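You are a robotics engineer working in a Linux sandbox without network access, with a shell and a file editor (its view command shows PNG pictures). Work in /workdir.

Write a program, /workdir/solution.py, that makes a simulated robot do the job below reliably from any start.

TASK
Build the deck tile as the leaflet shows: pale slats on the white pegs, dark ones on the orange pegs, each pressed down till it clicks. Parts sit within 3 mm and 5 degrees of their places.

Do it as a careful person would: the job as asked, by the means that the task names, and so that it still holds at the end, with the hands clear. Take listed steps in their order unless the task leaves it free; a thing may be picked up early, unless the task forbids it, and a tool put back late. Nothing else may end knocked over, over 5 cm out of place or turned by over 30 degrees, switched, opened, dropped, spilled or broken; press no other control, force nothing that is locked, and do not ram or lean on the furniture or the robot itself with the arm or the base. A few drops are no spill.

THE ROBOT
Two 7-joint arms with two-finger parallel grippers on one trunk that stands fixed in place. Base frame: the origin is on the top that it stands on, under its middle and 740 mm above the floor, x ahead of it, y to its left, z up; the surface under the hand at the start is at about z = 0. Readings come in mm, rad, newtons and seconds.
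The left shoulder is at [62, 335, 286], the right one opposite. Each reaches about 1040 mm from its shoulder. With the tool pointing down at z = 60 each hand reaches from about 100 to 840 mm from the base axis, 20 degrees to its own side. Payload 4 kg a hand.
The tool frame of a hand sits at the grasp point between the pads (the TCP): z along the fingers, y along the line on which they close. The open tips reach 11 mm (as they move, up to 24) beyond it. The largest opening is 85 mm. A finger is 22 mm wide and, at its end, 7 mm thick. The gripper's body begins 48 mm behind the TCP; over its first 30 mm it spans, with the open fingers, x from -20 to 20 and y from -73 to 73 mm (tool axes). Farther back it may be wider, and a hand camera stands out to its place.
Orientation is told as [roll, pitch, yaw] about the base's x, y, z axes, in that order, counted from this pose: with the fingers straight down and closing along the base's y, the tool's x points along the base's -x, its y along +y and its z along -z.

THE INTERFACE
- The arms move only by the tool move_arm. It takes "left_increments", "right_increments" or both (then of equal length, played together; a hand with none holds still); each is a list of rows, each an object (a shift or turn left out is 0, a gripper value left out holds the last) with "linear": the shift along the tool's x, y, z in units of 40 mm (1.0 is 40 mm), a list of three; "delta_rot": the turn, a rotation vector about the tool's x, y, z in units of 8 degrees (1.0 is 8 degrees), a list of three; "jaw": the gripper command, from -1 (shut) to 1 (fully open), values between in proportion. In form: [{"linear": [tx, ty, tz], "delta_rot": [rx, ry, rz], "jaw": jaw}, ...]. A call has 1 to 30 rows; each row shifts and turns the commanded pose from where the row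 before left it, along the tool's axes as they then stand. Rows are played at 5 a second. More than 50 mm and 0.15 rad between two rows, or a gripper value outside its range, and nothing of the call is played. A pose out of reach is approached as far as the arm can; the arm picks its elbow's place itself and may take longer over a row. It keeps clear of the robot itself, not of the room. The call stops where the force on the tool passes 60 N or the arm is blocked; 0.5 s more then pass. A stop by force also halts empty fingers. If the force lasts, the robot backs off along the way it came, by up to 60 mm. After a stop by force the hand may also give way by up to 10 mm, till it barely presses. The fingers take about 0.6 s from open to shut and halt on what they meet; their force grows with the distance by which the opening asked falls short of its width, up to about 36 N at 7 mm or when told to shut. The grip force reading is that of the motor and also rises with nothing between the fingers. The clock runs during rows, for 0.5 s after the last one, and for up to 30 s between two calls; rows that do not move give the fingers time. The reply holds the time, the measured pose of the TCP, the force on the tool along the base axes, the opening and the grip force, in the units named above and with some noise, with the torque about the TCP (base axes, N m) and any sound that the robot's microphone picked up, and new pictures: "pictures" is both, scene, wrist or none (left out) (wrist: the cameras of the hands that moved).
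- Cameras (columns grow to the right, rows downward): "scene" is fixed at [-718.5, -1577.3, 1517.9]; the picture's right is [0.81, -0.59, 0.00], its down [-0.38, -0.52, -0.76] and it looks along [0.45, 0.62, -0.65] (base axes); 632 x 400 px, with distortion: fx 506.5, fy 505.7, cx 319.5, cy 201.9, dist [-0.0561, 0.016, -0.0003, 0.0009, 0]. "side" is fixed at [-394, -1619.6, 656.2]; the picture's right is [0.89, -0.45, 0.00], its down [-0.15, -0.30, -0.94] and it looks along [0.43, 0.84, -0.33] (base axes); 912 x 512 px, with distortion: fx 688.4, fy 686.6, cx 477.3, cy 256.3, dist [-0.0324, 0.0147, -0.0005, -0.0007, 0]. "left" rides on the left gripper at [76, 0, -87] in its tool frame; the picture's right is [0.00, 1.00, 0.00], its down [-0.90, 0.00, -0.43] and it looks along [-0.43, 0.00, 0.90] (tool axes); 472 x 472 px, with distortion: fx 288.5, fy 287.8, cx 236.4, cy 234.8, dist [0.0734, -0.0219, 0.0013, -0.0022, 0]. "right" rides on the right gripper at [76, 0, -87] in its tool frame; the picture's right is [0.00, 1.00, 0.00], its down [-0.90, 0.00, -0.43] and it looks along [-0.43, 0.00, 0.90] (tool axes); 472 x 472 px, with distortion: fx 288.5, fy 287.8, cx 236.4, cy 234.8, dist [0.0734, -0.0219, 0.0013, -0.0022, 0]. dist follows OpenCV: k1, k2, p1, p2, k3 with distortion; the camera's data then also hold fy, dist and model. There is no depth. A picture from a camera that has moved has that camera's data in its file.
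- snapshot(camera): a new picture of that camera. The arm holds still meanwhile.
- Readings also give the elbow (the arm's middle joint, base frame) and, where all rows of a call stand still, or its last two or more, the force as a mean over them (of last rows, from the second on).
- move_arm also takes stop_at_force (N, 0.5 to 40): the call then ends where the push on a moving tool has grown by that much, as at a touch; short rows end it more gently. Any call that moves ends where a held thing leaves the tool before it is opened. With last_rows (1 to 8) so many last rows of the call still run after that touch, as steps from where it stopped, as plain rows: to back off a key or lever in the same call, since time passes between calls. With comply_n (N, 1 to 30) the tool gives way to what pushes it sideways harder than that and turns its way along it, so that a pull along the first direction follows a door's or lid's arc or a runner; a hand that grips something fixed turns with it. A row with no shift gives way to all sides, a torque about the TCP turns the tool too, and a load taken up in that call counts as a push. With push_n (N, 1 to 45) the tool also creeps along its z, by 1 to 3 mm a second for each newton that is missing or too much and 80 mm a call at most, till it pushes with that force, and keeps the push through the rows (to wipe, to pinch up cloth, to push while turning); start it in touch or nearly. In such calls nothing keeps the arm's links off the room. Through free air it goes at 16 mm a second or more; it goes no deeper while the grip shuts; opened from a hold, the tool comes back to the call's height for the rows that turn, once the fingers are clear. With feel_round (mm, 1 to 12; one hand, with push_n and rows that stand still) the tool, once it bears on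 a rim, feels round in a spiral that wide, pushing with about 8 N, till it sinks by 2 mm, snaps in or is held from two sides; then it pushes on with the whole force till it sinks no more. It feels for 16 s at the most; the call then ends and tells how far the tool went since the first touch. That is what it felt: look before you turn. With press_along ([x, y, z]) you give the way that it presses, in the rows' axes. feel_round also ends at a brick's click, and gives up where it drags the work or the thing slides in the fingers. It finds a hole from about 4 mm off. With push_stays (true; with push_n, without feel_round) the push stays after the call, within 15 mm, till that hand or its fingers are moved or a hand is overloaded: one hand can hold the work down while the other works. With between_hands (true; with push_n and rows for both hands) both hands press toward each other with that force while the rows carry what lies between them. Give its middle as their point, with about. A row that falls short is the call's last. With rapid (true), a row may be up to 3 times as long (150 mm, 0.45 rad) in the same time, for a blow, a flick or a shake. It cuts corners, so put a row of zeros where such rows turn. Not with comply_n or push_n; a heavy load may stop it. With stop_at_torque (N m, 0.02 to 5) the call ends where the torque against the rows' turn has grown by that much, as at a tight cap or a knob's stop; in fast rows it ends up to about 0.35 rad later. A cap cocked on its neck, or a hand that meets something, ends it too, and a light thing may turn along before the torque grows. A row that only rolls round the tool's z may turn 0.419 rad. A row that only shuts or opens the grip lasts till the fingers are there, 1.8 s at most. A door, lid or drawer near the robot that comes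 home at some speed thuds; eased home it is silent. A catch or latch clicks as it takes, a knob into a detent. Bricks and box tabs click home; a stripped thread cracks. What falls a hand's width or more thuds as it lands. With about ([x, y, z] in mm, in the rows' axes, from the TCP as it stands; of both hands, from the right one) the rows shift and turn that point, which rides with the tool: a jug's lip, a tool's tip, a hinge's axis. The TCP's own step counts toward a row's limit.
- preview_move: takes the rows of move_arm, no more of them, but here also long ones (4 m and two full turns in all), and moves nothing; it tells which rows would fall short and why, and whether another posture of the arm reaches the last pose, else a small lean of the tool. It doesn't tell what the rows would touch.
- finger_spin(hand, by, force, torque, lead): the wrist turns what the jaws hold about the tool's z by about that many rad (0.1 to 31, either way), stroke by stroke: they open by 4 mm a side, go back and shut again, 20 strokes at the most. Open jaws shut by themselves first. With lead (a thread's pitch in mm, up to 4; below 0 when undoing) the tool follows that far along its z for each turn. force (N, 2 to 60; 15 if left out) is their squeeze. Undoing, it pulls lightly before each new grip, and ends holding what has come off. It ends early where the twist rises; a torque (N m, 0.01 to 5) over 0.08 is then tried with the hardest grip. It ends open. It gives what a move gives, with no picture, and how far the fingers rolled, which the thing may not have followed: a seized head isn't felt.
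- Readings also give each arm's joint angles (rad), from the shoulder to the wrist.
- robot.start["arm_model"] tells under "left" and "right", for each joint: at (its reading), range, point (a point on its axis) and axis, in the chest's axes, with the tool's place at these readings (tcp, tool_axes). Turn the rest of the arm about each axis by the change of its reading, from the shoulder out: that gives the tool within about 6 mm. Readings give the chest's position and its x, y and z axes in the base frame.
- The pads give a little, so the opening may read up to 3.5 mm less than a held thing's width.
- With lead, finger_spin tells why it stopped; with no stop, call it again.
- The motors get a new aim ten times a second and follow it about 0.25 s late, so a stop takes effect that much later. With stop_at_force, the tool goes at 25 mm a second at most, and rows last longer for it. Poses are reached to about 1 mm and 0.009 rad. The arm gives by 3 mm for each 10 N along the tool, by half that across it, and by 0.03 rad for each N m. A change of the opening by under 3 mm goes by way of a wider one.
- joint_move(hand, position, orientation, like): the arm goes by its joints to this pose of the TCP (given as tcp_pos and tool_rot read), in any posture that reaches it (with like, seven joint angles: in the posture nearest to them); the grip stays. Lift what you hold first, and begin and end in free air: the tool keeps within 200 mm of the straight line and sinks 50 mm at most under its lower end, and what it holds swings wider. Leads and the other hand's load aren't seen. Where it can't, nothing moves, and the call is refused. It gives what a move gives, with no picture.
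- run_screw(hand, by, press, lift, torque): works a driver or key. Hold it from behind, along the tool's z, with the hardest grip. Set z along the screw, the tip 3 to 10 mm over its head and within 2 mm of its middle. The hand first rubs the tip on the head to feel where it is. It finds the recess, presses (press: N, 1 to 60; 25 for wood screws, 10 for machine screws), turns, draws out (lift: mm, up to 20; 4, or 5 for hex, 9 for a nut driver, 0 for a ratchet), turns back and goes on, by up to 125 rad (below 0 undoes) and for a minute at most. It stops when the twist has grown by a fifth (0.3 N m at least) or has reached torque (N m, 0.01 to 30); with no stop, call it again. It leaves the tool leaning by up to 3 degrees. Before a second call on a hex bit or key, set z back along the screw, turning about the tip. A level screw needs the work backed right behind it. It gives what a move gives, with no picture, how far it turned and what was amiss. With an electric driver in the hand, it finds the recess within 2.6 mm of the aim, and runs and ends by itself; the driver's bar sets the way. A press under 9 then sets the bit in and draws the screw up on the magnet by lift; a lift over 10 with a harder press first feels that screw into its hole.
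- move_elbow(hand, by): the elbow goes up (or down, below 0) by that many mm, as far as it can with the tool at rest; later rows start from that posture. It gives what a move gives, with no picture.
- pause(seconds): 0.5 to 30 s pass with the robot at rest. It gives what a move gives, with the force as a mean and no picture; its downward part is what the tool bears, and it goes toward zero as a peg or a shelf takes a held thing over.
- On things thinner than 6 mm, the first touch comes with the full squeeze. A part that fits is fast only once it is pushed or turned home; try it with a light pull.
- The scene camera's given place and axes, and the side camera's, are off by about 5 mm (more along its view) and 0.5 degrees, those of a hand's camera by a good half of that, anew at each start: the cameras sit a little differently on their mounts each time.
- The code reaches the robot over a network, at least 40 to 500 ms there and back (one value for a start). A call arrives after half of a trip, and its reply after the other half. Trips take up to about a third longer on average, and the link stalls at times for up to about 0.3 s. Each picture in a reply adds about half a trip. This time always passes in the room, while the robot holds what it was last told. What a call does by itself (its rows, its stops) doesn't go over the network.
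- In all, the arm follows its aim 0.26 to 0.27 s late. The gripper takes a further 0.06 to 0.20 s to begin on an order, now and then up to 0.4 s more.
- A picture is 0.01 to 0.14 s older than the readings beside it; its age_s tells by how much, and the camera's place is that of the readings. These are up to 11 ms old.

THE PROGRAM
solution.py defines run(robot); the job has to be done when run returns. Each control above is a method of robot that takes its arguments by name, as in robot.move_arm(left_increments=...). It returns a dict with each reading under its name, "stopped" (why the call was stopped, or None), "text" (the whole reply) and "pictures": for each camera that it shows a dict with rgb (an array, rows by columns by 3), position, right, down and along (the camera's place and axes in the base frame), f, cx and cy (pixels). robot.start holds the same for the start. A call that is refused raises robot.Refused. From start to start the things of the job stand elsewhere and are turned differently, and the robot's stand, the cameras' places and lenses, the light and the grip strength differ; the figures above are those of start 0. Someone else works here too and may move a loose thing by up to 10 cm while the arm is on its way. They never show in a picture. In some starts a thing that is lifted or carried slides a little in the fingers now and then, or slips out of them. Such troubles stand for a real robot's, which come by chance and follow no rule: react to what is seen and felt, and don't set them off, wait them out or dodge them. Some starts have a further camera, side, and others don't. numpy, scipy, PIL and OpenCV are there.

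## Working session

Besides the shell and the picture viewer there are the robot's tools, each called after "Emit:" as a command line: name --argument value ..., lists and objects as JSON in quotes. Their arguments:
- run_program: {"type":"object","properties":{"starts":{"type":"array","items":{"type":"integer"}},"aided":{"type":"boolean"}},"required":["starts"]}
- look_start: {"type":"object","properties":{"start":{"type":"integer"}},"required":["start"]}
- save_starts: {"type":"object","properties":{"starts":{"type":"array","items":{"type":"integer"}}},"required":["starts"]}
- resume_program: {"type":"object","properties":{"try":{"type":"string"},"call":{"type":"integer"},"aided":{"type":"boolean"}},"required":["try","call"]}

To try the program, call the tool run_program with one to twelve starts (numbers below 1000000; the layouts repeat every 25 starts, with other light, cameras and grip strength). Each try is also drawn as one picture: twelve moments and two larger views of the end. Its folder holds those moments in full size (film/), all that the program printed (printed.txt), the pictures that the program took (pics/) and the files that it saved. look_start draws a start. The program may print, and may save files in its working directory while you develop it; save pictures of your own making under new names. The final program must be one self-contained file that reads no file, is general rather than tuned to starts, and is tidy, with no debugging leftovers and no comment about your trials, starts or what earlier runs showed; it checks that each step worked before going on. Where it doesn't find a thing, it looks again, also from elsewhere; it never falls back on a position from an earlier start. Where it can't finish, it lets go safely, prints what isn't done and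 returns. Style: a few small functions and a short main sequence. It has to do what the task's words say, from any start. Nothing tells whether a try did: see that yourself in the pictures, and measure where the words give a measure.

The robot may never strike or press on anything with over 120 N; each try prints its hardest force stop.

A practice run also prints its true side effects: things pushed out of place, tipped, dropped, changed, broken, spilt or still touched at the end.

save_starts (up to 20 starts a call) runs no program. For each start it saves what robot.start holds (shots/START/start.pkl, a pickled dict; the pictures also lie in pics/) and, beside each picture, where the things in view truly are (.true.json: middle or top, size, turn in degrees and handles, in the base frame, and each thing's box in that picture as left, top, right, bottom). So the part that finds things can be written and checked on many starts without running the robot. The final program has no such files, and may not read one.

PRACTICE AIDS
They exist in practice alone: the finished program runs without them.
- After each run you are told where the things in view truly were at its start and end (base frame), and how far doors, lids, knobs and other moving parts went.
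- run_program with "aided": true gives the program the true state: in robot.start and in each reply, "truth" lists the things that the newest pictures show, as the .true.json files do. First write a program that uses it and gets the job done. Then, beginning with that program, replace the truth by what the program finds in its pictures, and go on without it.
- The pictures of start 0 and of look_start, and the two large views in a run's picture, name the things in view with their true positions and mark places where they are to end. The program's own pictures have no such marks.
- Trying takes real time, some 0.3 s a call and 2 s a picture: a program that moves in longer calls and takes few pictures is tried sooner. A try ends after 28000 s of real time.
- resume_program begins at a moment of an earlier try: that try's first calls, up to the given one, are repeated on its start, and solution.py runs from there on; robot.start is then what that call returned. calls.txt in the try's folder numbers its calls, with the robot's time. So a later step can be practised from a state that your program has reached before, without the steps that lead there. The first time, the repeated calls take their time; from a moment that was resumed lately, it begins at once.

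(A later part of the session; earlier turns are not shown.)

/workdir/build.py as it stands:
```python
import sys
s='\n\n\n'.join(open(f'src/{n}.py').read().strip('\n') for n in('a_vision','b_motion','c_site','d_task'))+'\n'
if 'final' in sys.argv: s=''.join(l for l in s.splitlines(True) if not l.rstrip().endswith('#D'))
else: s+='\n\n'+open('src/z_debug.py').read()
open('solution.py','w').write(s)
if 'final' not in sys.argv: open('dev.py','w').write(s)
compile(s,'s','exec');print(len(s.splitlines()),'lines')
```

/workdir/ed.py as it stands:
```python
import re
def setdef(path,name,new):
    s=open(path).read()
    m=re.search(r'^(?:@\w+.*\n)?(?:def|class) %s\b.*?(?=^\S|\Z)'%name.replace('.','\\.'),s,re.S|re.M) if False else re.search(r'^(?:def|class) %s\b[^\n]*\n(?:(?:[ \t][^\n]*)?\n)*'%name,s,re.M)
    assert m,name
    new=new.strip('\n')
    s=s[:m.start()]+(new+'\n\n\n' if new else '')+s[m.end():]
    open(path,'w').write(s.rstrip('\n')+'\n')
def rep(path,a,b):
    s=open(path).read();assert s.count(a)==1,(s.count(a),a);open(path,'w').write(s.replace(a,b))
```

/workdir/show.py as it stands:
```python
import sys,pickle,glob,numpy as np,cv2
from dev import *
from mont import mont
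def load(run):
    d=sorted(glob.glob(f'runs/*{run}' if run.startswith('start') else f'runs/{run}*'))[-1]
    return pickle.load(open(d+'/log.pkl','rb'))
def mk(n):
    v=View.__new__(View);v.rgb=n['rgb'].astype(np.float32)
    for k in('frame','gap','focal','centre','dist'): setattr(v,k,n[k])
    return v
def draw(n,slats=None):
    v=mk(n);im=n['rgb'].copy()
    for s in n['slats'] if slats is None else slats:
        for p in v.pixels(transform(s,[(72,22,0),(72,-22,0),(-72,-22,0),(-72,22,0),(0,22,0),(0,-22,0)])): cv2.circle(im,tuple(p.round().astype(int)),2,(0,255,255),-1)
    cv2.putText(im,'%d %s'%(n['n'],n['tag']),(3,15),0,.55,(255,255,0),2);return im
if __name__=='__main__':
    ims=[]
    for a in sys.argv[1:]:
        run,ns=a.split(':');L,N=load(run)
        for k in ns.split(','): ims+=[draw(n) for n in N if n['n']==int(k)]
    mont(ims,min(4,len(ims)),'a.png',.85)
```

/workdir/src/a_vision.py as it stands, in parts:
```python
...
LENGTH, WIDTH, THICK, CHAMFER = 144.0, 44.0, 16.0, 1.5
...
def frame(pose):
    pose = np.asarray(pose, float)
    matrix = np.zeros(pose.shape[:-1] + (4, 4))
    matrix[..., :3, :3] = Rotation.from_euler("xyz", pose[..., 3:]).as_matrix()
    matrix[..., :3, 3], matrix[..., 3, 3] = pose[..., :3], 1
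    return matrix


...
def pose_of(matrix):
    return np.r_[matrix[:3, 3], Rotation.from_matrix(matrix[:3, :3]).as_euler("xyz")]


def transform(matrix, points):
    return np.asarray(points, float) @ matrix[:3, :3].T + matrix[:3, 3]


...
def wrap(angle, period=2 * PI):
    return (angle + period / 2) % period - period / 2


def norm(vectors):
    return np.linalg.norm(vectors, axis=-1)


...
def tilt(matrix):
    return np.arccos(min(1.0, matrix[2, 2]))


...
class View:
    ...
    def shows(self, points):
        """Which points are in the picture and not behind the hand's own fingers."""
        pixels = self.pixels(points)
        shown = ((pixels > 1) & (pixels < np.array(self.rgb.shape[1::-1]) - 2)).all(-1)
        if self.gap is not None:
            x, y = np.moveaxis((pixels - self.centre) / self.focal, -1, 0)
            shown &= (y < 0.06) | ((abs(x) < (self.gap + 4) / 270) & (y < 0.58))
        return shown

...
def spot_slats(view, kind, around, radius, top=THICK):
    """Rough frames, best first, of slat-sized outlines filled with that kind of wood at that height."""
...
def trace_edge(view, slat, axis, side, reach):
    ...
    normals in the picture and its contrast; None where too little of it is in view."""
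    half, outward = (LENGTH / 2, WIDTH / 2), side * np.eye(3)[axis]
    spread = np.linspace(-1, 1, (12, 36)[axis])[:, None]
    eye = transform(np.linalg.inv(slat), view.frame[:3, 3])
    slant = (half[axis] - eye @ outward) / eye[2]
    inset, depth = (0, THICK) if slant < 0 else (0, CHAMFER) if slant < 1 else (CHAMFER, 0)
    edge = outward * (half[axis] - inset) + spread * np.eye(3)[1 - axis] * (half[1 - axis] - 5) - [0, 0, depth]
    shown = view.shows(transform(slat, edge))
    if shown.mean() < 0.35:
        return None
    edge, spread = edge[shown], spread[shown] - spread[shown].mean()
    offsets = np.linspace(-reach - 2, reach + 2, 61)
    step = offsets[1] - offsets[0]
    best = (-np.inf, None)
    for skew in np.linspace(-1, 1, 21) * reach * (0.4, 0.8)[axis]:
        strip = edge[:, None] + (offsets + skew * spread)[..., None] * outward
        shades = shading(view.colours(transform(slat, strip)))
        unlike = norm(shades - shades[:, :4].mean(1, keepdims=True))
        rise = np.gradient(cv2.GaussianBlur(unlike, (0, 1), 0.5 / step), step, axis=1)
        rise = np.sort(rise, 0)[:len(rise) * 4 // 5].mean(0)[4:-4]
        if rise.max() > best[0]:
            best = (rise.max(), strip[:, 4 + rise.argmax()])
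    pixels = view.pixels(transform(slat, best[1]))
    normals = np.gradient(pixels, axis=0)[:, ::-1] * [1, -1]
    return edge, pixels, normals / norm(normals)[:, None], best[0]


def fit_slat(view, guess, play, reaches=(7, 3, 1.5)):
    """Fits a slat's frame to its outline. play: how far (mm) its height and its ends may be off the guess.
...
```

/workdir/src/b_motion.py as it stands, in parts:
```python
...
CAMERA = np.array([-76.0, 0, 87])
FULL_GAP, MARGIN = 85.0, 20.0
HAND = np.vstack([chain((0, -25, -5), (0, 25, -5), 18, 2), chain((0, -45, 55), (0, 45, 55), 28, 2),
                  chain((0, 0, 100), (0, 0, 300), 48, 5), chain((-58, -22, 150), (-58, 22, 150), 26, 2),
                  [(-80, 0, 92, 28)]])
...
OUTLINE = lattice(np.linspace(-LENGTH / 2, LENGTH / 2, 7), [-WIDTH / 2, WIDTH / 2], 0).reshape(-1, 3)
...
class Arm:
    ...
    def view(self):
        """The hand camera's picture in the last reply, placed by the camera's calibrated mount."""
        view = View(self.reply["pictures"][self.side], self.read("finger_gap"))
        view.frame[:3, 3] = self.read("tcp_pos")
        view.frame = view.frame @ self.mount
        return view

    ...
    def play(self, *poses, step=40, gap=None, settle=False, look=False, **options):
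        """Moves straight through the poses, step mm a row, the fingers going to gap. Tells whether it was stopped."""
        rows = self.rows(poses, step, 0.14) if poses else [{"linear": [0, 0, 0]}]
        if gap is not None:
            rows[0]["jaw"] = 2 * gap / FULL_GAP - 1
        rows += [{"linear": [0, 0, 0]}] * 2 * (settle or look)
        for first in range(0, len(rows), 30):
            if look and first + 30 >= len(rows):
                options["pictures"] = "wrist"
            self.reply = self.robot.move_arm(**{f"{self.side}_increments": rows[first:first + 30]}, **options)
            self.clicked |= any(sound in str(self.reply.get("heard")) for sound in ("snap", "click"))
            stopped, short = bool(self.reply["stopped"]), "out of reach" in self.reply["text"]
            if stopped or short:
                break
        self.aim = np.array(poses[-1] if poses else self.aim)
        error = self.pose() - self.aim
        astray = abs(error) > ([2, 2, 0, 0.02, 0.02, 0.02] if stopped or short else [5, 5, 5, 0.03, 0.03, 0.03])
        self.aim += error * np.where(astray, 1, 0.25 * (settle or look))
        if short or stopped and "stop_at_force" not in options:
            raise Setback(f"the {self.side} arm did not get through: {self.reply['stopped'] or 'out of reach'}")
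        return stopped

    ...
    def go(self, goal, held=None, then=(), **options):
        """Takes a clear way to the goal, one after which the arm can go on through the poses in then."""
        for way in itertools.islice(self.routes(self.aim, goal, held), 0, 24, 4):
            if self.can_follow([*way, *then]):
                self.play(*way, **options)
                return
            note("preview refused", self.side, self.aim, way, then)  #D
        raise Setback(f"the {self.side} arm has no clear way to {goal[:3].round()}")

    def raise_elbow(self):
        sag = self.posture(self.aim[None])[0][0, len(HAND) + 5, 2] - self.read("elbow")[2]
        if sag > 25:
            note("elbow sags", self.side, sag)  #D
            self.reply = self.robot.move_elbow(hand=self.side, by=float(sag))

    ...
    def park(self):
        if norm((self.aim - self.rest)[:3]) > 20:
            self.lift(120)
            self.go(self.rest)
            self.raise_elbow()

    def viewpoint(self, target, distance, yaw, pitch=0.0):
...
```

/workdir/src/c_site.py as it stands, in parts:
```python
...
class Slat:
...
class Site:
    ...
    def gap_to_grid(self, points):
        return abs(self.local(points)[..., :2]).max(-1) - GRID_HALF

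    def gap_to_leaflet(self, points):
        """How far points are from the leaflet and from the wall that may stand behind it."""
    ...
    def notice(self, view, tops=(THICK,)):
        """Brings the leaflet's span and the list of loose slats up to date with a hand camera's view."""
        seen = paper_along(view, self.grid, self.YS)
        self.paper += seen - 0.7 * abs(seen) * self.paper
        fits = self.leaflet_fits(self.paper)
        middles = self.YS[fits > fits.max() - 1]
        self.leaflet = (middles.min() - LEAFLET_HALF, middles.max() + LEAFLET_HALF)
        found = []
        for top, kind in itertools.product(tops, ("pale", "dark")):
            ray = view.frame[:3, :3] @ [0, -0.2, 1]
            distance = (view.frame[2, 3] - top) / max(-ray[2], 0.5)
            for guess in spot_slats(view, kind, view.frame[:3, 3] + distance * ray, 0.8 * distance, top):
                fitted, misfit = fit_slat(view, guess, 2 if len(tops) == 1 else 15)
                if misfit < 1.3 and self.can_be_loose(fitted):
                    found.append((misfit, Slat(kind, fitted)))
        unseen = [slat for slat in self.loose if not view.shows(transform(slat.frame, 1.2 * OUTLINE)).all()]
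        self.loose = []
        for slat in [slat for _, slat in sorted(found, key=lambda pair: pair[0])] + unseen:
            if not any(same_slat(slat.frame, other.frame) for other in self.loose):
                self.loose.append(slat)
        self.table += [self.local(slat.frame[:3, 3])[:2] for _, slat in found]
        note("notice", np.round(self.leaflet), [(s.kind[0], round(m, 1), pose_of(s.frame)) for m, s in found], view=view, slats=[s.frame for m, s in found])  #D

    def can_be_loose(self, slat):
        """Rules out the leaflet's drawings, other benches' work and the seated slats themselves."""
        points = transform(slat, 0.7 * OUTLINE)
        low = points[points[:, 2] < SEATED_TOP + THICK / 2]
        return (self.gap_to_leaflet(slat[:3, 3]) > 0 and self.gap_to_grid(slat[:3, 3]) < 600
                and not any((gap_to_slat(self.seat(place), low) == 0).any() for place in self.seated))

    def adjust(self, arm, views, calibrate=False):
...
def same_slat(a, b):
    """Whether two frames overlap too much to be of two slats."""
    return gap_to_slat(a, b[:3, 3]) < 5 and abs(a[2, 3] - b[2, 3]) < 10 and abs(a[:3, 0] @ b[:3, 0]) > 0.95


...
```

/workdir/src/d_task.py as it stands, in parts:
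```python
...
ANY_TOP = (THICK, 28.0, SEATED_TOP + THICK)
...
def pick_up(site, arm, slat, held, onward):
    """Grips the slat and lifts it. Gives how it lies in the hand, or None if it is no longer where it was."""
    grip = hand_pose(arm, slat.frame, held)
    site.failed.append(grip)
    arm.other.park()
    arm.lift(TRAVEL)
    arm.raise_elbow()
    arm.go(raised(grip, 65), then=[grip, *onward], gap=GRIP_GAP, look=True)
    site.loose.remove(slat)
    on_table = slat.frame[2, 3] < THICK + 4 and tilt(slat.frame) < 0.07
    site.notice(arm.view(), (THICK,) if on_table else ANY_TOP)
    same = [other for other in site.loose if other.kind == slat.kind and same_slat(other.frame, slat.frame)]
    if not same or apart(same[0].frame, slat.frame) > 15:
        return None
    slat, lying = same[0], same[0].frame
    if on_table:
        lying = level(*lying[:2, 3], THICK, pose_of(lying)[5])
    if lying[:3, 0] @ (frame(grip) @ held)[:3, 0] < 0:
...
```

```bash
cd /workdir && ls runs runs/007*; grep -v '^$' runs/007*/printed.txt | cut -c1-330 | head -90; cat mont.py; cat t6.py; nproc; free -g
```

```text
runs:
003_start0
004_start0
006_start0
007_start0

runs/007_start0:
calls.txt
film
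film.png
log.pkl
pics
printed.txt
solution.py
#0 0s notice [-200.  225.] ((p 0.20 [422.3 238.1 18.1|0.0 -0.8 2.4]) (p 1.00 [396.9 150.8 17.0|0.1 -0.9 5.0])) 
#0 0s notice [-205.  220.] ((d 0.50 [370.1 -532.0 13.0|0.2 -3.3 99.2]) (d 0.20 [635.8 -402.4 15.2|0.0 -1.6 153.6]) (d 0.30 [460.9 -341.2 14.7|0.1 -1.1 170.8])) 
#12 26s adjust right (17 17 18 13) rms 0.22 grid [349.4 -85.1 0.0|0.0 0.0 0.1] [1.1 1.0 -5.2|0.2 0.1 -0.2] 
#12 26s adjust right (17 17 18 13) rms 0.22 grid [349.4 -85.2 0.0|0.0 0.0 0.2] [-0.1 0.1 0.0|0.0 0.0 -0.0] 
#12 26s notice [-205.  220.] ((p 0.10 [395.6 151.6 16.4|-0.0 -0.2 5.3]) (p 0.10 [420.6 240.2 16.1|0.0 0.2 3.2])) 
#12 26s notice [-205.  220.] ((d 0.30 [262.1 -401.9 15.4|0.2 0.1 0.9])) 
#12 26s notice [-205.  220.] () 
#12 26s notice [-200.  220.] () 
#22 48s adjust left (23 19 12 13) rms 0.23 grid [349.4 -85.1 0.0|0.0 0.0 0.0] [3.0 -1.0 4.0|0.3 0.1 -0.2] 
#22 48s adjust left (23 19 11 13) rms 0.23 grid [349.4 -85.1 0.0|0.0 0.0 0.1] [0.1 0.1 0.0|0.0 -0.0 -0.0] 
#22 48s notice [-200.  220.] ((d 0.30 [220.7 -328.2 14.5|-0.0 -2.8 14.6])) 
#22 48s notice [-200.  220.] ((d 0.20 [220.1 -326.2 15.6|0.0 0.1 12.1])) 
#22 48s notice [-200.  220.] ((p 0.10 [396.3 152.7 16.3|0.1 -0.0 5.3])) 
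#22 48s notice [-200.  220.] () 
#22 48s elbow sags left 137.61 
#25 54s notice [-200.  220.] ((p 0.10 [396.2 152.2 16.7|-0.0 -0.1 5.3])) 
#27 58s at grip left [395.6 152.0 31.1|0.2 0.1 5.3] [1.1 0.3 -14.7|-0.2 -0.2 0.1] 0.17  TRUE [397.0, 152.0, 8.0] 5.0 0
#31 64s in hand [1.1 -0.0 -14.7|0.0 0.0 0.0] inf at [424.1 -10.5 65.6|-0.0 0.1 89.9]  TRUE [424.0, -11.0, 57.0] 90.0 0
#31 64s SETBACK the slat cannot be made out in the hand [424.1 -11.6 80.3|0.0 0.1 89.9] 43.90 None 
#38 75s notice [-200.  220.] ((p 0.10 [396.5 152.4 17.9|0.6 1.8 5.6]) (p 0.60 [420.3 245.6 10.8|-11.1 -5.1 1.6]) (p 0.60 [420.2 245.8 10.3|-10.6 -5.5 1.4]) (p 0.10 [396.6 152.3 18.4|0.3 2.3 5.6]) (p 0.60 [420.2 245.5 10.9|-10.3 -5.1 1.5]) (p 0.20 [396.8 152.3 19.8|0.3 3.6 5.7])) 
Slat 1: the slat cannot be made out in the hand.
#40 82s notice [-200.  220.] ((p 0.10 [396.3 152.7 16.6|0.0 0.2 5.5]) (p 0.00 [421.4 241.0 15.6|-0.0 0.1 2.9])) 
#42 85s at grip left [396.4 152.5 31.6|0.3 -0.1 185.5] [0.0 -0.1 -15.4|0.3 -0.1 180.0] 0.06  TRUE [397.0, 153.0, 8.0] 5.0 0
#46 91s in hand [-0.3 0.3 -15.0|-0.0 0.2 179.9] 0.05 at [425.5 -9.0 64.5|-0.0 0.1 89.8]  TRUE [425.0, -9.0, 56.0] 90.0 0
#47 93s in hand [-0.3 0.3 -15.2|-0.0 0.1 -179.9] 0.01 at [424.4 -10.3 38.7|-0.0 0.0 90.3]  TRUE [424.0, -10.0, 30.0] 90.0 0
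#48 96s laid [424.0 -11.0 41.8|0.1 -0.0 270.3] slat [424.4 -10.7 26.6|-0.1 0.1 90.3] seat [424.3 -10.0 25.0|0.0 0.0 90.1] False 
#53 104s pressed 0 0.10 True 
#57 107s adjust left (13) rms 0.38 grid [348.9 -85.9 0.0|0.0 0.0 0.1]  
#57 107s seat (75 75 1.57) [-0.2 -0.4 0.3|0.0 -0.0 0.2] 0.19  TRUE [424.0, -11.0, 17.0] 90.0 0
#57 107s elbow sags left 31.50 
#60 112s notice [-200.  220.] ((p 0.10 [421.4 240.2 16.9|0.0 0.1 3.0])) 
#62 116s at grip left [421.6 240.7 30.3|-0.1 -0.3 182.9] [0.0 0.7 -13.7|-0.1 -0.3 -179.9] 0.17  TRUE [421.0, 240.0, 8.0] 3.0 0
#66 122s in hand [0.0 0.0 -13.7|0.0 0.0 180.0] inf at [472.8 -11.8 68.2|0.0 -0.1 90.1]  TRUE [473.0, -12.0, 59.0] 90.0 0
#66 122s SETBACK the slat cannot be made out in the hand [472.8 -11.8 81.9|0.0 0.1 270.1] 44.00 None 
#73 134s notice [-200.  220.] ((p 0.10 [420.0 240.6 19.3|0.1 -2.9 3.2]) (p 0.00 [444.4 368.1 15.6|-0.2 0.0 148.6]) (p 0.30 [186.4 126.1 -7.6|-9.7 -5.6 151.8]) (p 0.20 [188.9 242.6 10.6|-0.3 -2.9 13.0]) (p 0.10 [420.1 240.6 20.1|0.3 -3.3 3.2]) (p 0.00 [444.2 367.8 16.2|-0.4 0.4 148.6]) (p 0.20 [197.3 243.9 13.9|-0.3 1.0 13.7]) (p
Slat 2: the slat cannot be made out in the hand.
#75 138s notice [-200.  220.] ((p 0.10 [421.2 240.6 17.3|0.2 -0.0 3.3]) (p 0.10 [421.2 240.6 17.1|0.2 0.1 3.3])) 
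#77 141s at grip left [422.1 240.1 32.4|-0.1 0.0 183.2] [1.2 -0.3 -15.7|0.0 0.1 -179.9] 0.10  TRUE [421.0, 241.0, 8.0] 3.0 0
#82 148s in hand [1.2 -0.0 -15.7|0.0 0.0 180.0] inf at [474.6 -11.3 64.3|-0.1 -0.1 89.9]  TRUE [474.0, -11.0, 55.0] 90.0 0
#82 148s SETBACK the slat cannot be made out in the hand [474.6 -10.2 80.0|0.1 0.1 269.9] 43.90 None 
#89 160s notice [-200.  220.] ((p 0.10 [420.0 240.5 18.5|0.1 -1.6 3.8]) (p 0.40 [185.7 126.0 -9.1|-10.0 -5.9 151.9]) (p 0.10 [189.6 242.7 10.5|0.8 -3.0 12.9]) (p 0.00 [444.7 368.1 15.6|0.2 0.0 148.7]) (p 0.10 [419.8 240.5 19.6|0.1 -2.7 3.7]) (p 0.00 [444.6 368.0 15.7|-0.3 0.2 148.6]) (p 0.20 [200.5 137.7 10.5|-0.5 1.6 156.5]) (p
Slat 2: the slat cannot be made out in the hand.
#91 164s notice [-200.  220.] ((p 0.00 [420.5 240.5 16.8|-0.0 0.3 3.6])) 
#93 167s at grip left [419.4 241.1 31.4|-0.3 -0.1 183.5] [-1.2 0.8 -15.0|-0.3 -0.1 -179.8] 0.10  TRUE [421.0, 241.0, 8.0] 4.0 0
#97 173s in hand [-1.2 0.0 -15.0|0.0 0.0 180.0] inf at [473.4 -10.5 65.0|0.0 -0.1 90.0]  TRUE [474.0, -11.0, 57.0] 90.0 0
#97 173s SETBACK the slat cannot be made out in the hand [473.4 -11.7 80.0|0.0 0.1 270.0] 44.10 None 
#104 185s notice [-200.  220.] ((p 0.10 [419.3 240.6 18.5|0.1 -2.0 3.8]) (p 0.30 [186.5 126.4 -7.7|-9.9 -5.7 151.9]) (p 0.10 [444.6 368.1 15.5|-0.2 -0.3 148.8]) (p 0.10 [189.8 242.7 11.2|0.6 -2.9 13.0]) (p 0.10 [419.1 240.6 19.6|0.1 -3.0 3.7]) (p 0.10 [444.4 367.9 16.3|-0.6 0.3 148.6]) (p 0.40 [188.2 127.3 -5.1|-10.6 -4.5 152.6]
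Slat 2: the slat cannot be made out in the hand.
#106 189s notice [-200.  220.] ((p 0.10 [420.4 240.7 16.9|0.0 0.2 3.7])) 
#108 192s at grip left [420.1 240.2 29.3|0.1 0.2 184.0] [-0.1 -0.4 -12.9|0.1 0.3 179.7] 0.09  TRUE [420.0, 241.0, 8.0] 4.0 0
#112 198s in hand [-0.1 0.0 -12.9|0.0 0.0 180.0] inf at [474.3 -12.2 68.0|0.0 -0.1 89.7]  TRUE [474.0, -13.0, 59.0] 90.0 0
#112 198s SETBACK the slat cannot be made out in the hand [474.3 -12.4 80.9|0.0 0.1 269.7] 44.00 None 
#119 210s notice [-200.  220.] ((p 0.40 [187.0 126.1 -7.5|-10.3 -5.8 152.0]) (p 0.10 [418.4 240.1 19.0|-0.3 -2.9 4.1]) (p 0.10 [190.5 242.6 11.8|0.5 -3.0 12.9]) (p 0.00 [444.7 368.1 15.7|-0.1 -0.2 148.7]) (p 0.30 [188.7 127.2 -4.9|-10.5 -4.6 152.7]) (p 0.10 [418.9 240.1 19.7|-0.1 -2.4 4.1]) (p 0.00 [444.5 367.9 16.5|-0.4 0.3 148
Slat 2: the slat cannot be made out in the hand.
#121 214s notice [-200.  220.] ((p 0.10 [419.3 239.9 17.1|0.0 0.4 4.1])) 
#123 217s at grip left [418.5 240.5 30.7|0.1 -0.2 184.0] [-0.7 0.7 -14.3|0.1 -0.2 -179.9] 0.09  TRUE [419.0, 240.0, 8.0] 4.0 0
#127 223s in hand [-0.7 -0.0 -14.3|0.0 0.0 180.0] inf at [473.0 -10.3 64.6|0.1 0.1 90.0]  TRUE [473.0, -10.0, 56.0] 90.0 0
#127 223s SETBACK the slat cannot be made out in the hand [473.0 -11.0 78.9|-0.1 -0.1 270.0] 43.80 None 
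#134 235s notice [-200.  220.] ((p 0.30 [187.3 126.7 -7.4|-9.9 -5.7 152.0]) (p 0.10 [419.3 240.2 18.9|0.1 -1.9 4.4]) (p 0.20 [190.1 242.8 11.1|0.8 -2.8 13.0]) (p 0.00 [444.7 368.0 16.1|-0.3 0.3 148.6]) (p 0.30 [189.2 127.8 -4.3|-10.5 -4.4 152.6]) (p 0.10 [419.0 240.2 20.2|0.1 -3.0 4.4]) (p 0.10 [198.3 244.0 14.6|0.9 0.8 13.6]) (
Slat 2: the slat cannot be made out in the hand.
#136 239s notice [-200.  220.] ((p 0.10 [419.9 239.9 17.2|-0.0 0.2 4.3])) 
#138 242s at grip left [420.2 239.9 30.9|0.1 0.2 184.4] [0.6 -0.1 -14.5|0.1 0.3 179.9] 0.12  TRUE [420.0, 240.0, 8.0] 4.0 0
#142 248s in hand [0.6 0.0 -14.5|0.0 0.0 180.0] inf at [473.5 -10.6 65.7|0.1 0.1 90.0]  TRUE [474.0, -11.0, 57.0] 90.0 0
#142 248s SETBACK the slat cannot be made out in the hand [473.5 -9.9 80.2|-0.1 -0.1 270.0] 44.10 None 
#149 260s notice [-200.  220.] ((p 0.30 [187.1 126.6 -7.3|-9.4 -5.5 151.9]) (p 0.10 [418.4 239.2 18.3|-0.2 -1.8 4.3]) (p 0.20 [189.3 242.6 10.5|0.1 -2.8 13.1]) (p 0.00 [444.8 368.0 15.7|-0.1 -0.3 148.8]) (p 0.40 [188.5 127.5 -4.9|-10.0 -4.4 152.6]) (p 0.10 [418.3 239.1 18.7|-0.2 -2.2 4.4]) (p 0.00 [444.5 368.0 16.0|-0.4 0.3 148.
Slat 2: the slat cannot be made out in the hand.
#151 264s notice [-200.  220.] ((p 0.00 [419.1 238.9 16.8|-0.0 0.3 4.3])) 
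#153 267s at grip left [418.2 239.5 30.4|-0.3 0.2 184.2] [-0.6 0.6 -14.2|-0.3 0.3 -179.9] 0.11  TRUE [419.0, 239.0, 8.0] 4.0 0
#157 273s in hand [-0.6 0.0 -14.2|0.0 0.0 180.0] inf at [474.4 -10.1 65.8|0.1 -0.1 90.2]  TRUE [474.0, -10.0, 57.0] 90.0 0
#157 273s SETBACK the slat cannot be made out in the hand [474.4 -10.7 80.0|-0.1 0.1 270.2] 44.10 None 
#164 285s notice [-200.  220.] ((p 0.30 [186.6 126.4 -7.7|-9.4 -5.6 152.0]) (p 0.10 [418.4 239.3 18.4|-1.0 -1.9 4.6]) (p 0.10 [196.1 244.1 11.9|-0.1 1.6 13.7]) (p 0.00 [444.9 368.0 15.5|-0.0 -0.4 148.8]) (p 0.40 [188.0 127.2 -5.5|-10.1 -4.6 152.5]) (p 0.10 [418.2 239.3 19.1|-1.0 -2.5 4.7]) (p 0.00 [444.6 367.9 16.0|-0.3 0.2 148.
Slat 2: the slat cannot be made out in the hand.
#166 288s notice [-200.  220.] ((p 0.10 [419.0 239.1 17.0|0.0 0.2 4.7])) 
#168 292s at grip left [419.1 238.1 29.2|0.0 0.0 184.8] [-0.1 -0.9 -12.8|0.0 0.0 179.9] 0.12  TRUE [419.0, 240.0, 8.0] 5.0 0
#172 298s in hand [-0.1 0.0 -12.8|0.0 0.0 180.0] inf at [474.2 -11.0 67.7|0.2 -0.1 90.2]  TRUE [474.0, -11.0, 59.0] 90.0 0
#172 298s SETBACK the slat cannot be made out in the hand [474.2 -11.1 80.5|-0.2 0.1 270.2] 44.00 None 
#179 310s notice [-200.  220.] ((p 0.30 [186.4 126.4 -8.3|-9.2 -5.9 151.8]) (p 0.10 [418.8 239.0 18.6|0.1 -2.7 4.9]) (p 0.00 [444.8 368.1 15.6|-0.1 -0.5 148.8]) (p 0.10 [189.1 242.8 10.3|0.3 -2.7 12.9]) (p 0.40 [188.3 127.4 -5.3|-9.9 -4.5 152.5]) (p 0.10 [444.5 367.9 16.1|-0.6 0.2 148.6]) (p 0.10 [418.7 239.0 19.9|0.1 -3.7 4.9])
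Slat 2: the slat cannot be made out in the hand.
#181 314s notice [-200.  220.] ((p 0.10 [419.9 238.9 17.0|0.0 0.0 4.8])) 
#183 317s at grip left [419.4 239.2 30.8|0.1 0.2 184.8] [-0.1 0.3 -14.4|0.1 0.3 180.0] 0.09  TRUE [420.0, 239.0, 8.0] 5.0 0
#187 323s in hand [-0.1 0.0 -14.4|0.0 0.0 180.0] inf at [472.4 -11.8 63.6|-0.2 0.1 89.7]  TRUE [472.0, -12.0, 55.0] 90.0 0
#187 323s SETBACK the slat cannot be made out in the hand [472.3 -11.9 78.0|0.2 -0.1 269.7] 43.90 None 
#194 335s notice [-200.  220.] ((p 0.30 [187.1 126.6 -7.4|-10.0 -5.4 152.2]) (p 0.10 [418.8 238.1 19.0|0.1 -2.7 4.7]) (p 0.00 [444.7 367.9 15.9|-0.4 0.1 148.6]) (p 0.10 [195.4 244.2 10.7|0.2 1.8 13.7]) (p 0.40 [189.2 127.9 -4.0|-10.6 -4.1 153.0]) (p 0.10 [418.8 238.1 19.5|0.2 -3.2 4.7]) (p 0.10 [444.6 367.7 16.5|-0.6 0.5 148.5])
Slat 2: the slat cannot be made out in the hand.
#196 338s notice [-200.  220.] ((p 0.00 [419.7 238.3 17.4|0.3 -0.3 4.8]) (p 0.00 [419.7 238.2 17.4|0.4 -0.3 4.8])) 
#198 342s at grip left [418.6 238.5 32.5|-0.3 0.2 184.7] [-1.0 0.8 -15.8|-0.0 0.2 -179.9] 0.18  TRUE [420.0, 239.0, 8.0] 5.0 0
#203 349s in hand [-1.0 0.0 -15.8|0.0 0.0 180.0] inf at [474.6 -8.5 64.4|0.2 -0.1 90.1]  TRUE [475.0, -9.0, 56.0] 90.0 0
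#203 349s SETBACK the slat cannot be made out in the hand [474.7 -9.6 80.2|-0.2 0.1 270.1] 43.90 None 
#210 361s notice [-200.  220.] ((p 0.30 [186.8 126.5 -8.2|-9.3 -5.8 151.9]) (p 0.10 [419.9 238.3 17.8|0.0 -1.3 5.0]) (p 0.00 [444.9 368.0 15.6|-0.1 -0.4 148.8]) (p 0.10 [195.7 244.2 10.8|0.1 1.8 13.8]) (p 0.40 [188.6 127.6 -5.2|-9.9 -4.4 152.7]) (p 0.10 [419.7 238.3 19.0|-0.1 -2.4 4.9]) (p 0.20 [197.5 244.0 13.4|0.6 1.1 13.6]) (
Slat 2: the slat cannot be made out in the hand.
import sys,cv2,numpy as np
def mont(ims,cols,out,scale=1):
    h=max(i.shape[0] for i in ims);w=max(i.shape[1] for i in ims)
    ims=[np.pad(i,((0,h-i.shape[0]),(0,w-i.shape[1]),(0,0))) for i in ims]
    while len(ims)%cols: ims.append(np.zeros_like(ims[0]))
    m=np.vstack([np.hstack(ims[i:i+cols]) for i in range(0,len(ims),cols)])
    cv2.imwrite(out,cv2.resize(m,None,fx=scale,fy=scale,interpolation=cv2.INTER_CUBIC if scale>1 else cv2.INTER_AREA)[...,::-1])
if __name__=='__main__':
    ims=[]
    for f in sys.argv[3:]:
        i=cv2.imread(f)[...,::-1].copy();cv2.putText(i,f.split('/')[-1][:-4],(3,15),0,.55,(255,255,0),2);ims.append(i)
    mont(ims,int(sys.argv[1]),'/workdir/a.png',float(sys.argv[2]))
from show import *
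np.set_printoptions(suppress=True,linewidth=200,precision=1)
L,N=load('007')
for n in N:
    if n['n'] in(31,66):
        v=mk(n);s=n['slats'][0]
        for reach in(9,4,1.5): print(n['n'],reach,[(len(t[0]),round(float(t[3]),3)) if t else None for t in (trace_edge(v,s,a,b,reach) for a in(0,1) for b in(-1,1))])
C=None
for n,k,a,r in L[:82]:
    if 'left_tcp_pos' not in r: continue
    M=frame(r['left_tcp_pos']+r['left_tool_rot'])
    if C is None: C=M;continue
    if k=='move_arm' and 'left_increments' not in a: continue
    for row in a.get('left_increments',[]):
        D=np.eye(4);D[:3,3]=TO_TOOL*row['linear']*40;D[:3,:3]=Rotation.from_rotvec(np.radians(8)*TO_TOOL*row.get('delta_rot',[0,0,0])).as_matrix();C=C@D
    if n>12: print(n,k[5:],len(a.get('left_increments',[])),a.get('stop_at_force',''),M[:3,3],(M-C)[:3,3],'STOP' if r['stopped'] else '',np.array(r['left_elbow']).round(),np.array(r['left_joint angles'])[[2,6]])
    if r['stopped']: C[2,3]=M[2,3]
2
               total        used        free      shared  buff/cache   available
Mem:               3           0           3           0           0           3
Swap:              0           0           0
```

```bash
cd /workdir && python3 show.py 007:25,27,31,38,46,57,73,89 && python3 t6.py
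```

```text
31 9 [(12, 0.217), None, None, (34, 0.105)]
31 4 [(12, 0.232), None, None, (34, 0.106)]
31 1.5 [(12, 0.238), None, None, (34, 0.11)]
66 9 [None, (12, 0.237), (34, 0.091), None]
66 4 [None, (12, 0.261), (34, 0.101), None]
66 1.5 [None, (12, 0.265), (34, 0.103), None]
16 arm 20  [341.4 -54.8 256.8] [ 2.   1.1 -4.8]  [236. 228. 656.] [-0.6 -2.5]
18 arm 13  [ 320.5 -138.5  257.7] [ 2.   2.4 -4.6]  [294. 173. 596.] [-0.9 -1.3]
20 arm 13  [354.8  17.7 159.7] [ 1.7  2.1 -2.3]  [379. 317. 563.] [-1.3  0.1]
22 arm 13  [ 393.1 -148.3  159. ] [ 1.6  2.1 -3.7]  [408. 168. 451.] [-1.4  1.6]
23 elbow 0  [ 393.1 -148.   158.7] [ 1.6  2.4 -4. ]  [263. 112. 585.] [-0.2  2.1]
25 arm 10  [396.2 152.8  97. ] [ 1.8  3.  -1.4]  [251. 270. 658.] [-0.2  2.4]
26 arm 4  [395.3 151.9  44.8] [ 1.   3.  -2.1]  [287. 253. 630.] [-0.2  2.3]
27 arm 6 5 [395.6 152.   31.1] [ 1.3  3.2 -1.8]  [296. 247. 621.] [-0.2  2.3]
28 arm 3  [395.7 151.9  31.3] [ 1.4  3.1 -1.6]  [296. 247. 621.] [-0.2  2.3]
29 arm 3  [395.5 152.5  77.7] [ 1.3  3.3 -4.1]  [262. 265. 648.] [-0.2  2.4]
31 arm 13  [424.1 -11.6  80.3] [ 1.3  2.4 -3. ]  [236. 124. 605.] [0.2 1. ]
33 arm 11  [393.8 153.2  79.4] [-0.4  3.9 -2.4]  [258. 267. 649.] [-0.2  2.4]
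34 arm 19 4 [395.6 152.8  31.2] [1.4 4.  5.4] STOP [296. 246. 624.] [-0.2  2.3]
35 arm 3  [395.6 152.8  31.1] [ 1.4  4.  -0.1]  [296. 246. 624.] [-0.2  2.3]
36 arm 3  [394.1 152.9  90.7] [-0.1  3.6  0.7]  [254. 273. 655.] [-0.2  2.4]
38 arm 7  [418.6 171.2 253.9] [ 0.4  3.2 -1.7]  [165. 305. 692.] [-0.2  2.1]
40 arm 22  [397.1 152.3  98.2] [ 1.2  3.3 -0.7]  [218. 192. 650.] [ 0.4 -0.3]
41 arm 4  [396.7 153.4  45.7] [1.7 4.5 0.2]  [247. 178. 630.] [ 0.3 -0.2]
42 arm 6 5 [396.4 152.5  31.6] [1.4 3.7 0.1]  [259. 176. 622.] [ 0.3 -0.2]
43 arm 3  [396.4 152.5  31.7] [1.4 3.7 0.2]  [260. 176. 622.] [ 0.3 -0.2]
44 arm 3  [395.2 151.9  81.3] [0.2 2.8 1.1]  [221. 191. 650.] [ 0.4 -0.3]
46 arm 13  [425.2  -9.3  79.5] [ 2.   4.1 -1.8]  [176.  42. 572.] [ 0.8 -1.8]
47 arm 8 5 [424.1 -10.6  53.9] [ 1.4  3.5 -1.1]  [183.  35. 559.] [ 0.7 -1.8]
48 arm 11 5 [424.  -11.   41.8] [1.4 3.  1.2]  [191.  32. 554.] [ 0.7 -1.7]
49 arm 3  [423.  -11.6  40.4] [ 0.4  2.4 -0.2]  [185.  30. 551.] [ 0.7 -1.7]
50 arm 2  [422.9 -10.5  72.7] [ 0.3  3.4 -0.3]  [176.  43. 574.] [ 0.8 -1.8]
51 arm 3  [424.   -9.9  71.9] [ 0.8  3.3 -0.1]  [178.  43. 569.] [ 0.8 -1.8]
52 arm 4 4 [423.7 -10.2  59.2] [ 0.4  3.1 -0.6]  [182.  38. 568.] [ 0.7 -1.8]
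53 arm 11 12 [424.3  -9.7  49.1] [ 1.   3.8 10.5] STOP [186.  34. 557.] [ 0.7 -1.7]
54 arm 2  [424.3 -10.2  70.3] [ 1.   3.1 -0.7]  [182.  41. 567.] [ 0.8 -1.8]
55 arm 1  [423.4 -10.9  79.2] [ 0.1  2.4 -0.8]  [176.  46. 578.] [ 0.8 -1.8]
57 arm 5  [424.2 -56.8 146.9] [0.9 2.7 0.7]  [159.  48. 584.] [ 0.8 -1.9]
58 elbow 0  [424.2 -56.8 147. ] [0.9 2.7 0.8]  [209. 108. 608.] [ 0.3 -2.2]
60 arm 13  [422.  240.3  95.2] [1.4 2.5 1.7]  [250. 300. 659.] [-0.1 -0.3]
61 arm 4  [420.1 240.5  43.4] [-0.3  3.7  0.4]  [292. 288. 636.] [-0.1 -0.4]
62 arm 6 5 [421.6 240.7  30.3] [1.2 4.  1.3]  [304. 283. 626.] [-0.  -0.4]
63 arm 3  [421.5 240.7  30.6] [1.1 4.  1.6]  [302. 285. 627.] [-0.  -0.4]
64 arm 3  [420.  240.5  79.9] [-0.3  3.4  1.7]  [258. 298. 652.] [-0.1 -0.3]
66 arm 13  [472.8 -11.8  81.9] [0.  2.1 1.8]  [247.  94. 580.] [ 0.4 -2. ]
68 arm 11  [422.1 240.   78.7] [1.5 2.6 1.1]  [264. 293. 654.] [-0.  -0.3]
69 arm 19 4 [421.3 241.   30.5] [0.6 4.1 8.9] STOP [302. 285. 628.] [-0.  -0.3]
70 arm 3  [421.2 240.8  30.3] [ 0.5  3.9 -0.2]  [302. 285. 628.] [-0.  -0.3]
71 arm 3  [421.6 240.9  89.6] [ 1.1  3.5 -0.4]  [253. 295. 659.] [-0.  -0.3]
73 arm 7  [391.1 241.4 254.8] [ 0.8  4.4 -0.9]  [121. 324. 703.] [-0.1 -0.3]
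75 arm 6  [419.  239.9  99.2] [ 0.6  3.1 -1.1]  [232. 293. 669.] [-0.  -0.4]
76 arm 4  [422.2 239.7  45.2] [ 1.6  3.  -1.4]  [288. 288. 635.] [-0.  -0.4]
77 arm 6 5 [422.1 240.1  32.4] [ 1.5  3.5 -0.2]  [304. 283. 632.] [-0.  -0.4]
78 arm 3  [422.1 240.1  32.6] [1.5 3.5 0. ]  [301. 287. 627.] [-0.  -0.4]
79 arm 4 10 [422.4 239.9  44.7] [1.8 3.2 0.1]  [291. 289. 636.] [-0.  -0.4]
80 arm 2  [421.2 240.7  80.8] [0.6 3.8 0.5]  [259. 296. 655.] [-0.1 -0.3]
82 arm 13  [474.6 -10.2  80. ] [ 2.   2.8 -1.8]  [251.  98. 581.] [ 0.4 -2. ]
```

View /workdir/a.png

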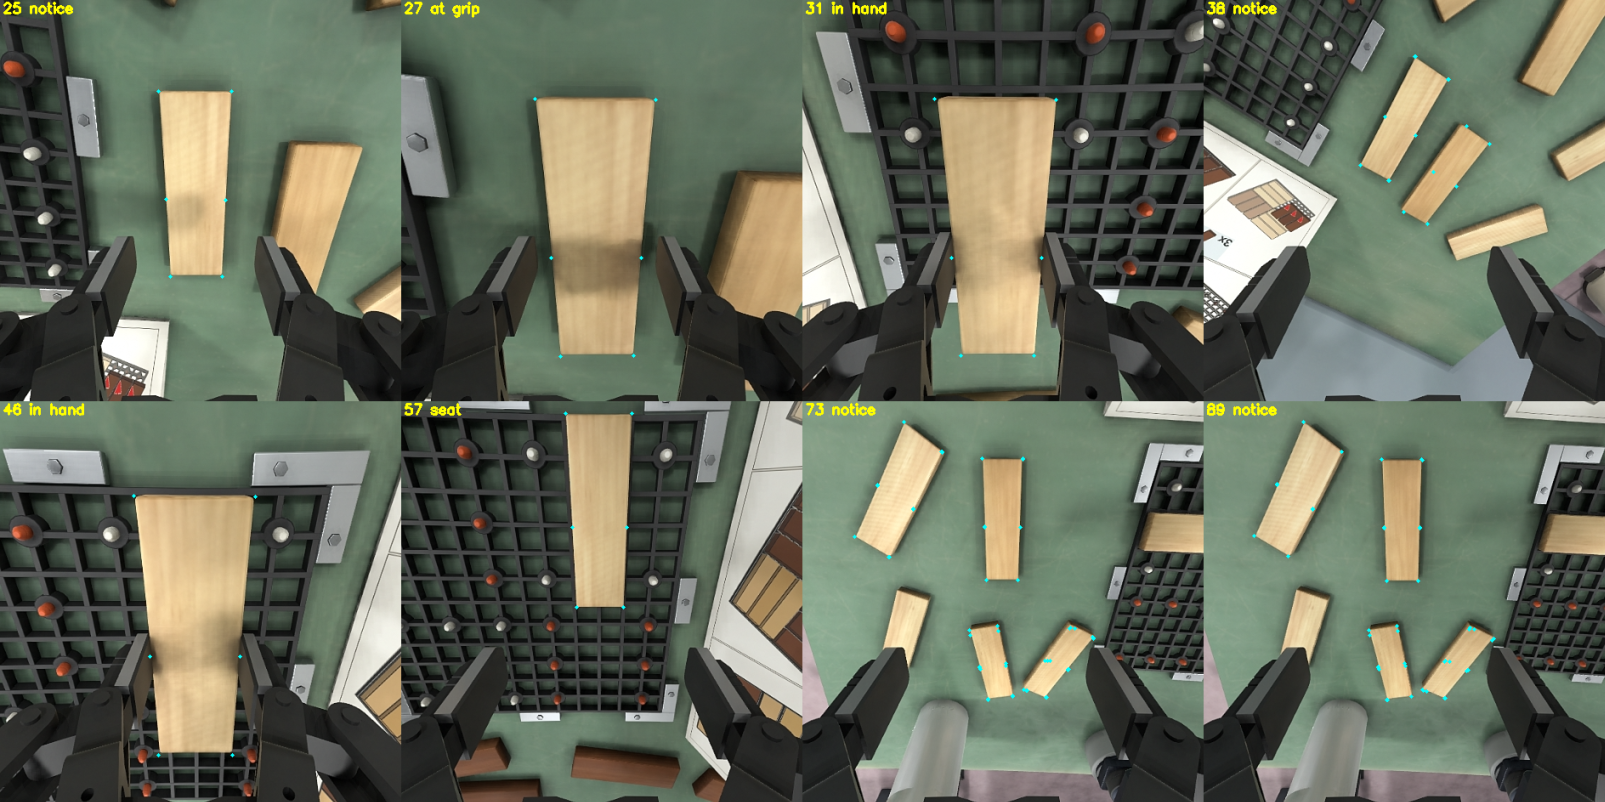

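```bash
cd /workdir && cat > e1.py <<'EOF'
from ed import *
A,B,C,D=('src/%s.py'%n for n in('a_vision','b_motion','c_site','d_task'))
rep(A,"shown &= (y < 0.06) | ((abs(x) < (self.gap + 4) / 270) & (y < 0.58))",
"shown &= (y < 0.06) | (abs(x) < (self.gap + 10) / 270) & (y < 0.58) | (abs(x) < 0.2) & (y < 0.74)")
rep(A,"""        unlike = norm(shades - shades[:, :4].mean(1, keepdims=True))
""","""        unlike = -shades[..., 0] if slant < -0.12 else norm(shades - shades[:, :4].mean(1, keepdims=True))
""")
rep(A,"if shown.mean() < 0.35:","if shown.mean() < 0.3:")
rep(B,"np.where(astray, 1, 0.25 * (settle or look))","np.where(astray, 1, TRUST * (settle or look))")
rep(B,"FULL_GAP, MARGIN = 85.0, 20.0\n","FULL_GAP, MARGIN = 85.0, 20.0\nTRUST = np.array([0.35, 0.35, 0.7, 0.15, 0.15, 0.15])  # the share of a settled pose's error that is corrected\n")
rep(B,'''        for way in itertools.islice(self.routes''','''        self.raise_elbow()
        for way in itertools.islice(self.routes''')
rep(D,"    arm.raise_elbow()\n","")
EOF
python3 e1.py && python3 build.py && cat > t7.py <<'EOF'
from show import *
import sys,time
np.set_printoptions(suppress=True,linewidth=200,precision=1)
L,N=load(sys.argv[1])
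for n in N:
    if n['tag']!='notice' or not n['truth'] or n['n']>int(sys.argv[2]): continue
    v=mk(n)
    for top,kind in itertools.product(ANY_TOP,("pale","dark")):
        ray = v.frame[:3, :3] @ [0, -0.2, 1]
        distance = (v.frame[2, 3] - top) / max(-ray[2], 0.5)
        for g in spot_slats(v, kind, v.frame[:3, 3] + distance * ray, 0.8 * distance, top):
            f,m=fit_slat(v,g,1.5 if top==THICK else 15)
            t=min([t for t in n['truth'] if 'slat' in t['name']],key=lambda t:norm(f[:3,3]-t['centre']))
            p=pose_of(f)
            print(n['n'],top,kind,round(m,2),p[:3]-t['centre']-[0,0,8],np.degrees(p[3:5]),round(wrap(np.degrees(p[5])-t['yaw'],180),1))
EOF
python3 t7.py 007 75
```

```text
1018 lines
12 16.0 pale 0.19 [-1.2 -0.8  0.4] [ 0.1 -0.1] 0.6
12 16.0 pale 0.17 [-0.5 -0.1  0.1] [0.1 0.1] 0.4
12 28.0 pale 0.06 [-0.7 -2.8  3.1] [1.3 2.1] 1.9
12 28.0 pale 0.11 [-0.3 -2.   2. ] [1.  1.6] 1.6
12 41.0 pale 0.1 [-0.6 -3.2  3.9] [1.  2.8] 2.3
12 41.0 pale 0.14 [ -0.2 -15.2  17.3] [-4.4  1. ] 1.2
12 16.0 dark 0.41 [-1.2 -1.9 -0.5] [ 0.2 -0.1] -89.9
12 28.0 dark 0.11 [-0.7 -0.8  2. ] [4.5 0.8] 89.8
12 41.0 dark 0.16 [0.8 4.1 9.4] [6.7 1.6] 89.2
22 16.0 dark 0.26 [-2.  -2.9 -0.7] [ 0.  -0.7] -89.2
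22 28.0 dark 0.16 [-2.9 -5.5 -3.2] [ 0.2 -0.3] -89.6
22 41.0 dark 0.25 [-1.6 -1.7  0.7] [ 1.1 -1.4] -88.6
22 16.0 dark 0.18 [-1.7 -1.2 -0.2] [0. 0.] -90.0
22 28.0 dark 0.12 [-2.2 -2.  -1.5] [0.6 0.7] 89.7
22 41.0 dark 0.18 [-1.5 -0.9  1.3] [2.1 2.2] 89.1
22 16.0 pale 0.11 [-0.7  0.4  0.4] [ 0.1 -0.1] 0.4
22 16.0 pale 0.15 [ 1.   2.  -0.4] [-0.  -0.1] 0.4
22 28.0 pale 0.03 [-0.4 -0.4  1.1] [0.8 0.7] 1.1
22 28.0 pale 0.05 [-0.4 -8.9  8.7] [ 3.3 -0.3] 0.7
22 41.0 pale 0.08 [-0.3 -0.8  1.5] [0.9 1. ] 1.3
22 41.0 pale 0.15 [  0.1 -17.9  16.3] [-5.7 -1.8] -1.8
25 16.0 pale 0.09 [-0.8  0.2  0.6] [-0.  -0.2] 0.4
25 28.0 pale 0.07 [-0.8  0.2  1. ] [-0.1  0.2] 0.4
38 16.0 pale 0.19 [-0.9 -0.6  0.4] [ 0. -0.] 0.5
38 16.0 pale 0.17 [-0.2 -0.   0.4] [-0.  -0.1] 0.0
38 28.0 pale 0.09 [ 0.4 -0.8  2.6] [0.4 2.3] 0.8
38 28.0 pale 0.12 [-0.4 -0.7  2.4] [0.3 2.3] 0.6
38 41.0 pale 0.14 [ 0.7 -1.3  3.9] [1.  3.4] 1.1
38 41.0 pale 0.17 [-0.2 -0.7  3.8] [0.3 3.6] 0.7
40 16.0 pale 0.07 [-0.7 -0.3  0.5] [0.  0.2] 0.5
40 16.0 pale 0.13 [0.4 0.7 0.1] [0.  0.1] 0.1
40 28.0 pale inf [13.8 -4.9 12. ] [0. 0.] 3.0
40 28.0 pale 0.09 [-0.8 -0.4  1.2] [ 0.1 -0.4] 0.5
60 16.0 pale 0.08 [0.4 0.2 0.8] [0.  0.2] 0.0
60 28.0 pale 0.06 [0.4 0.2 1.1] [ 0.2 -0. ] -0.0
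73 16.0 pale 0.12 [-0.9 -1.5  0.2] [-0.  -0.3] 0.4
73 16.0 pale 0.19 [-0.4 -0.4  0.5] [0.  0.1] 0.2
73 16.0 pale 0.23 [-0.8 -0.4  0.2] [0.  0.2] -0.4
73 16.0 pale 0.24 [-2.5 -1.2  0.2] [-0.  -0.2] 0.4
73 28.0 pale 0.09 [ 1.2 -0.5  3.6] [-1.5  0.8] 1.0
73 28.0 pale 0.12 [-0.9 -0.4  4.1] [ 0.3 -3.3] 0.2
73 28.0 pale 0.13 [-1.6 -0.8  2.7] [-0.4  2.4] -1.0
73 28.0 pale 0.13 [ 2.6 -1.4  7.3] [ 0.4 -2.1] 0.2
73 41.0 pale 0.16 [2.4 0.2 5.4] [-1.6  1.3] 1.3
73 41.0 pale 0.23 [-1.6 -0.7  1.6] [ 1.5 -0.6] 0.4
73 41.0 pale 0.17 [-2.  -1.1  3.8] [-1.1  3.7] -1.4
73 41.0 pale 0.13 [-1.1 -0.4  4.8] [ 0.2 -4.1] 0.2
75 16.0 pale 0.09 [ 0.3 -0.4  0.8] [0.  0.3] 0.3
75 28.0 pale 0.05 [ 0.2 -0.4  1.1] [0.2 0.1] 0.3
```

```bash
cd /workdir && cat > e1.py <<'EOF'
from ed import *
A,B,C,D=('src/%s.py'%n for n in('a_vision','b_motion','c_site','d_task'))
rep(C,"""                fitted, misfit = fit_slat(view, guess, 2 if len(tops) == 1 else 15)
                if misfit < 1.3 and self.can_be_loose(fitted):
                    found.append((misfit, Slat(kind, fitted)))
""","""                on_table = top == THICK
                if on_table or view.shows(transform(guess, OUTLINE)).mean() > 0.9:
                    fitted, misfit = fit_slat(view, guess, 1.5 if on_table else 15)
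                    if misfit < 1.2 and self.can_be_loose(fitted):
                        found.append((misfit - 0.4 * on_table, Slat(kind, fitted)))
""")
rep(C,"""        return (self.gap_to_leaflet(slat[:3, 3]) > 0 and self.gap_to_grid(slat[:3, 3]) < 600
""","""        return (self.gap_to_leaflet(slat[:3, 3]) > 0 and self.gap_to_grid(slat[:3, 3]) < 600
                and (points[:, 2] > THICK - 4 * np.sign(self.gap_to_grid(points))).all()
""")
rep(C," and abs(a[2, 3] - b[2, 3]) < 10 and"," and")
rep(D,"slat.frame[2, 3] < THICK + 4 and tilt(slat.frame) < 0.07","slat.frame[2, 3] < THICK + 3 and tilt(slat.frame) < 0.04")
EOF
python3 e1.py && python3 build.py && cat > pr.sh <<'EOF'
#!/bin/bash
# pr.sh RUN [grep -v pattern]
for d in runs/$1*; do echo "== $d"; grep -v '^$' $d/printed.txt | grep -Ev "${2:-^NOTHING}" | cut -c1-${W:-230}; done
EOF
chmod +x pr.sh
```

```text
1021 lines
```

Emit:
run_program --starts '[0]' --aided true

```text
start 0: the program ran to its end; ended at 541 s after 318 calls; force stops 0; side effects: none; picture: runs/008_start0/film.png
truly, at the start (base frame, mm): pale tile slat middle [209.0, 140.0, 8.0], turned 155.0 degrees; pale tile slat middle [201.0, 244.0, 8.0], turned 13.0 degrees; pale tile slat middle [250.0, 384.0, 8.0], turned 162.0 degrees; pale tile slat middle [397.0, 152.0, 8.0], turned 5.0 degrees; pale tile slat middle [421.0, 240.0, 8.0], turned 3.0 degrees; pale tile slat middle [445.0, 368.0, 8.0], turned -31.0 degrees; dark tile slat middle [226.0, -324.0, 8.0], turned -78.0 degrees; dark tile slat middle [265.0, -400.0, 8.0], turned -89.0 degrees; dark tile slat middle [148.0, -529.0, 8.0], turned 15.0 degrees; dark tile slat middle [459.0, -339.0, 8.0], turned 81.0 degrees; dark tile slat middle [368.0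, -528.0, 8.0], turned 10.0 degrees; dark tile slat middle [635.0, -400.0, 8.0], turned 63.0 degrees; leaflet middle [634.0, -73.0, 133.0], turned -90.0 degrees; tile grid middle [350.0, -85.0, 9.0], turned -90.0 degrees
truly, at the end (base frame, mm): pale tile slat middle [375.0, -10.0, 17.0], turned 90.0 degrees; pale tile slat middle [275.0, -160.0, 17.0], turned 90.0 degrees; pale tile slat middle [325.0, -160.0, 17.0], turned 90.0 degrees; pale tile slat middle [425.0, -9.0, 17.0], turned 90.0 degrees; pale tile slat middle [475.0, -9.0, 17.0], turned 90.0 degrees; pale tile slat middle [225.0, -160.0, 17.0], turned -90.0 degrees; dark tile slat middle [275.0, -10.0, 17.0], turned -90.0 degrees; dark tile slat middle [275.0, 40.0, 17.0], turned -90.0 degrees; dark tile slat middle [275.0, -60.0, 17.0], turned 90.0 degrees; dark tile slat middle [425.0, -159.0, 17.0], turned 90.0 degrees; dark tile slat middle [425.0, -209.0, 17.0], turned 90.0 degrees; dark tile slat middle [425.0, -109.0, 17.0], turned 90.0 degrees; tile grid middle [350.0, -85.0, 9.0], turned -90.0 degrees; leaflet middle [634.0, -73.0, 133.0], turned -90.0 degrees
```

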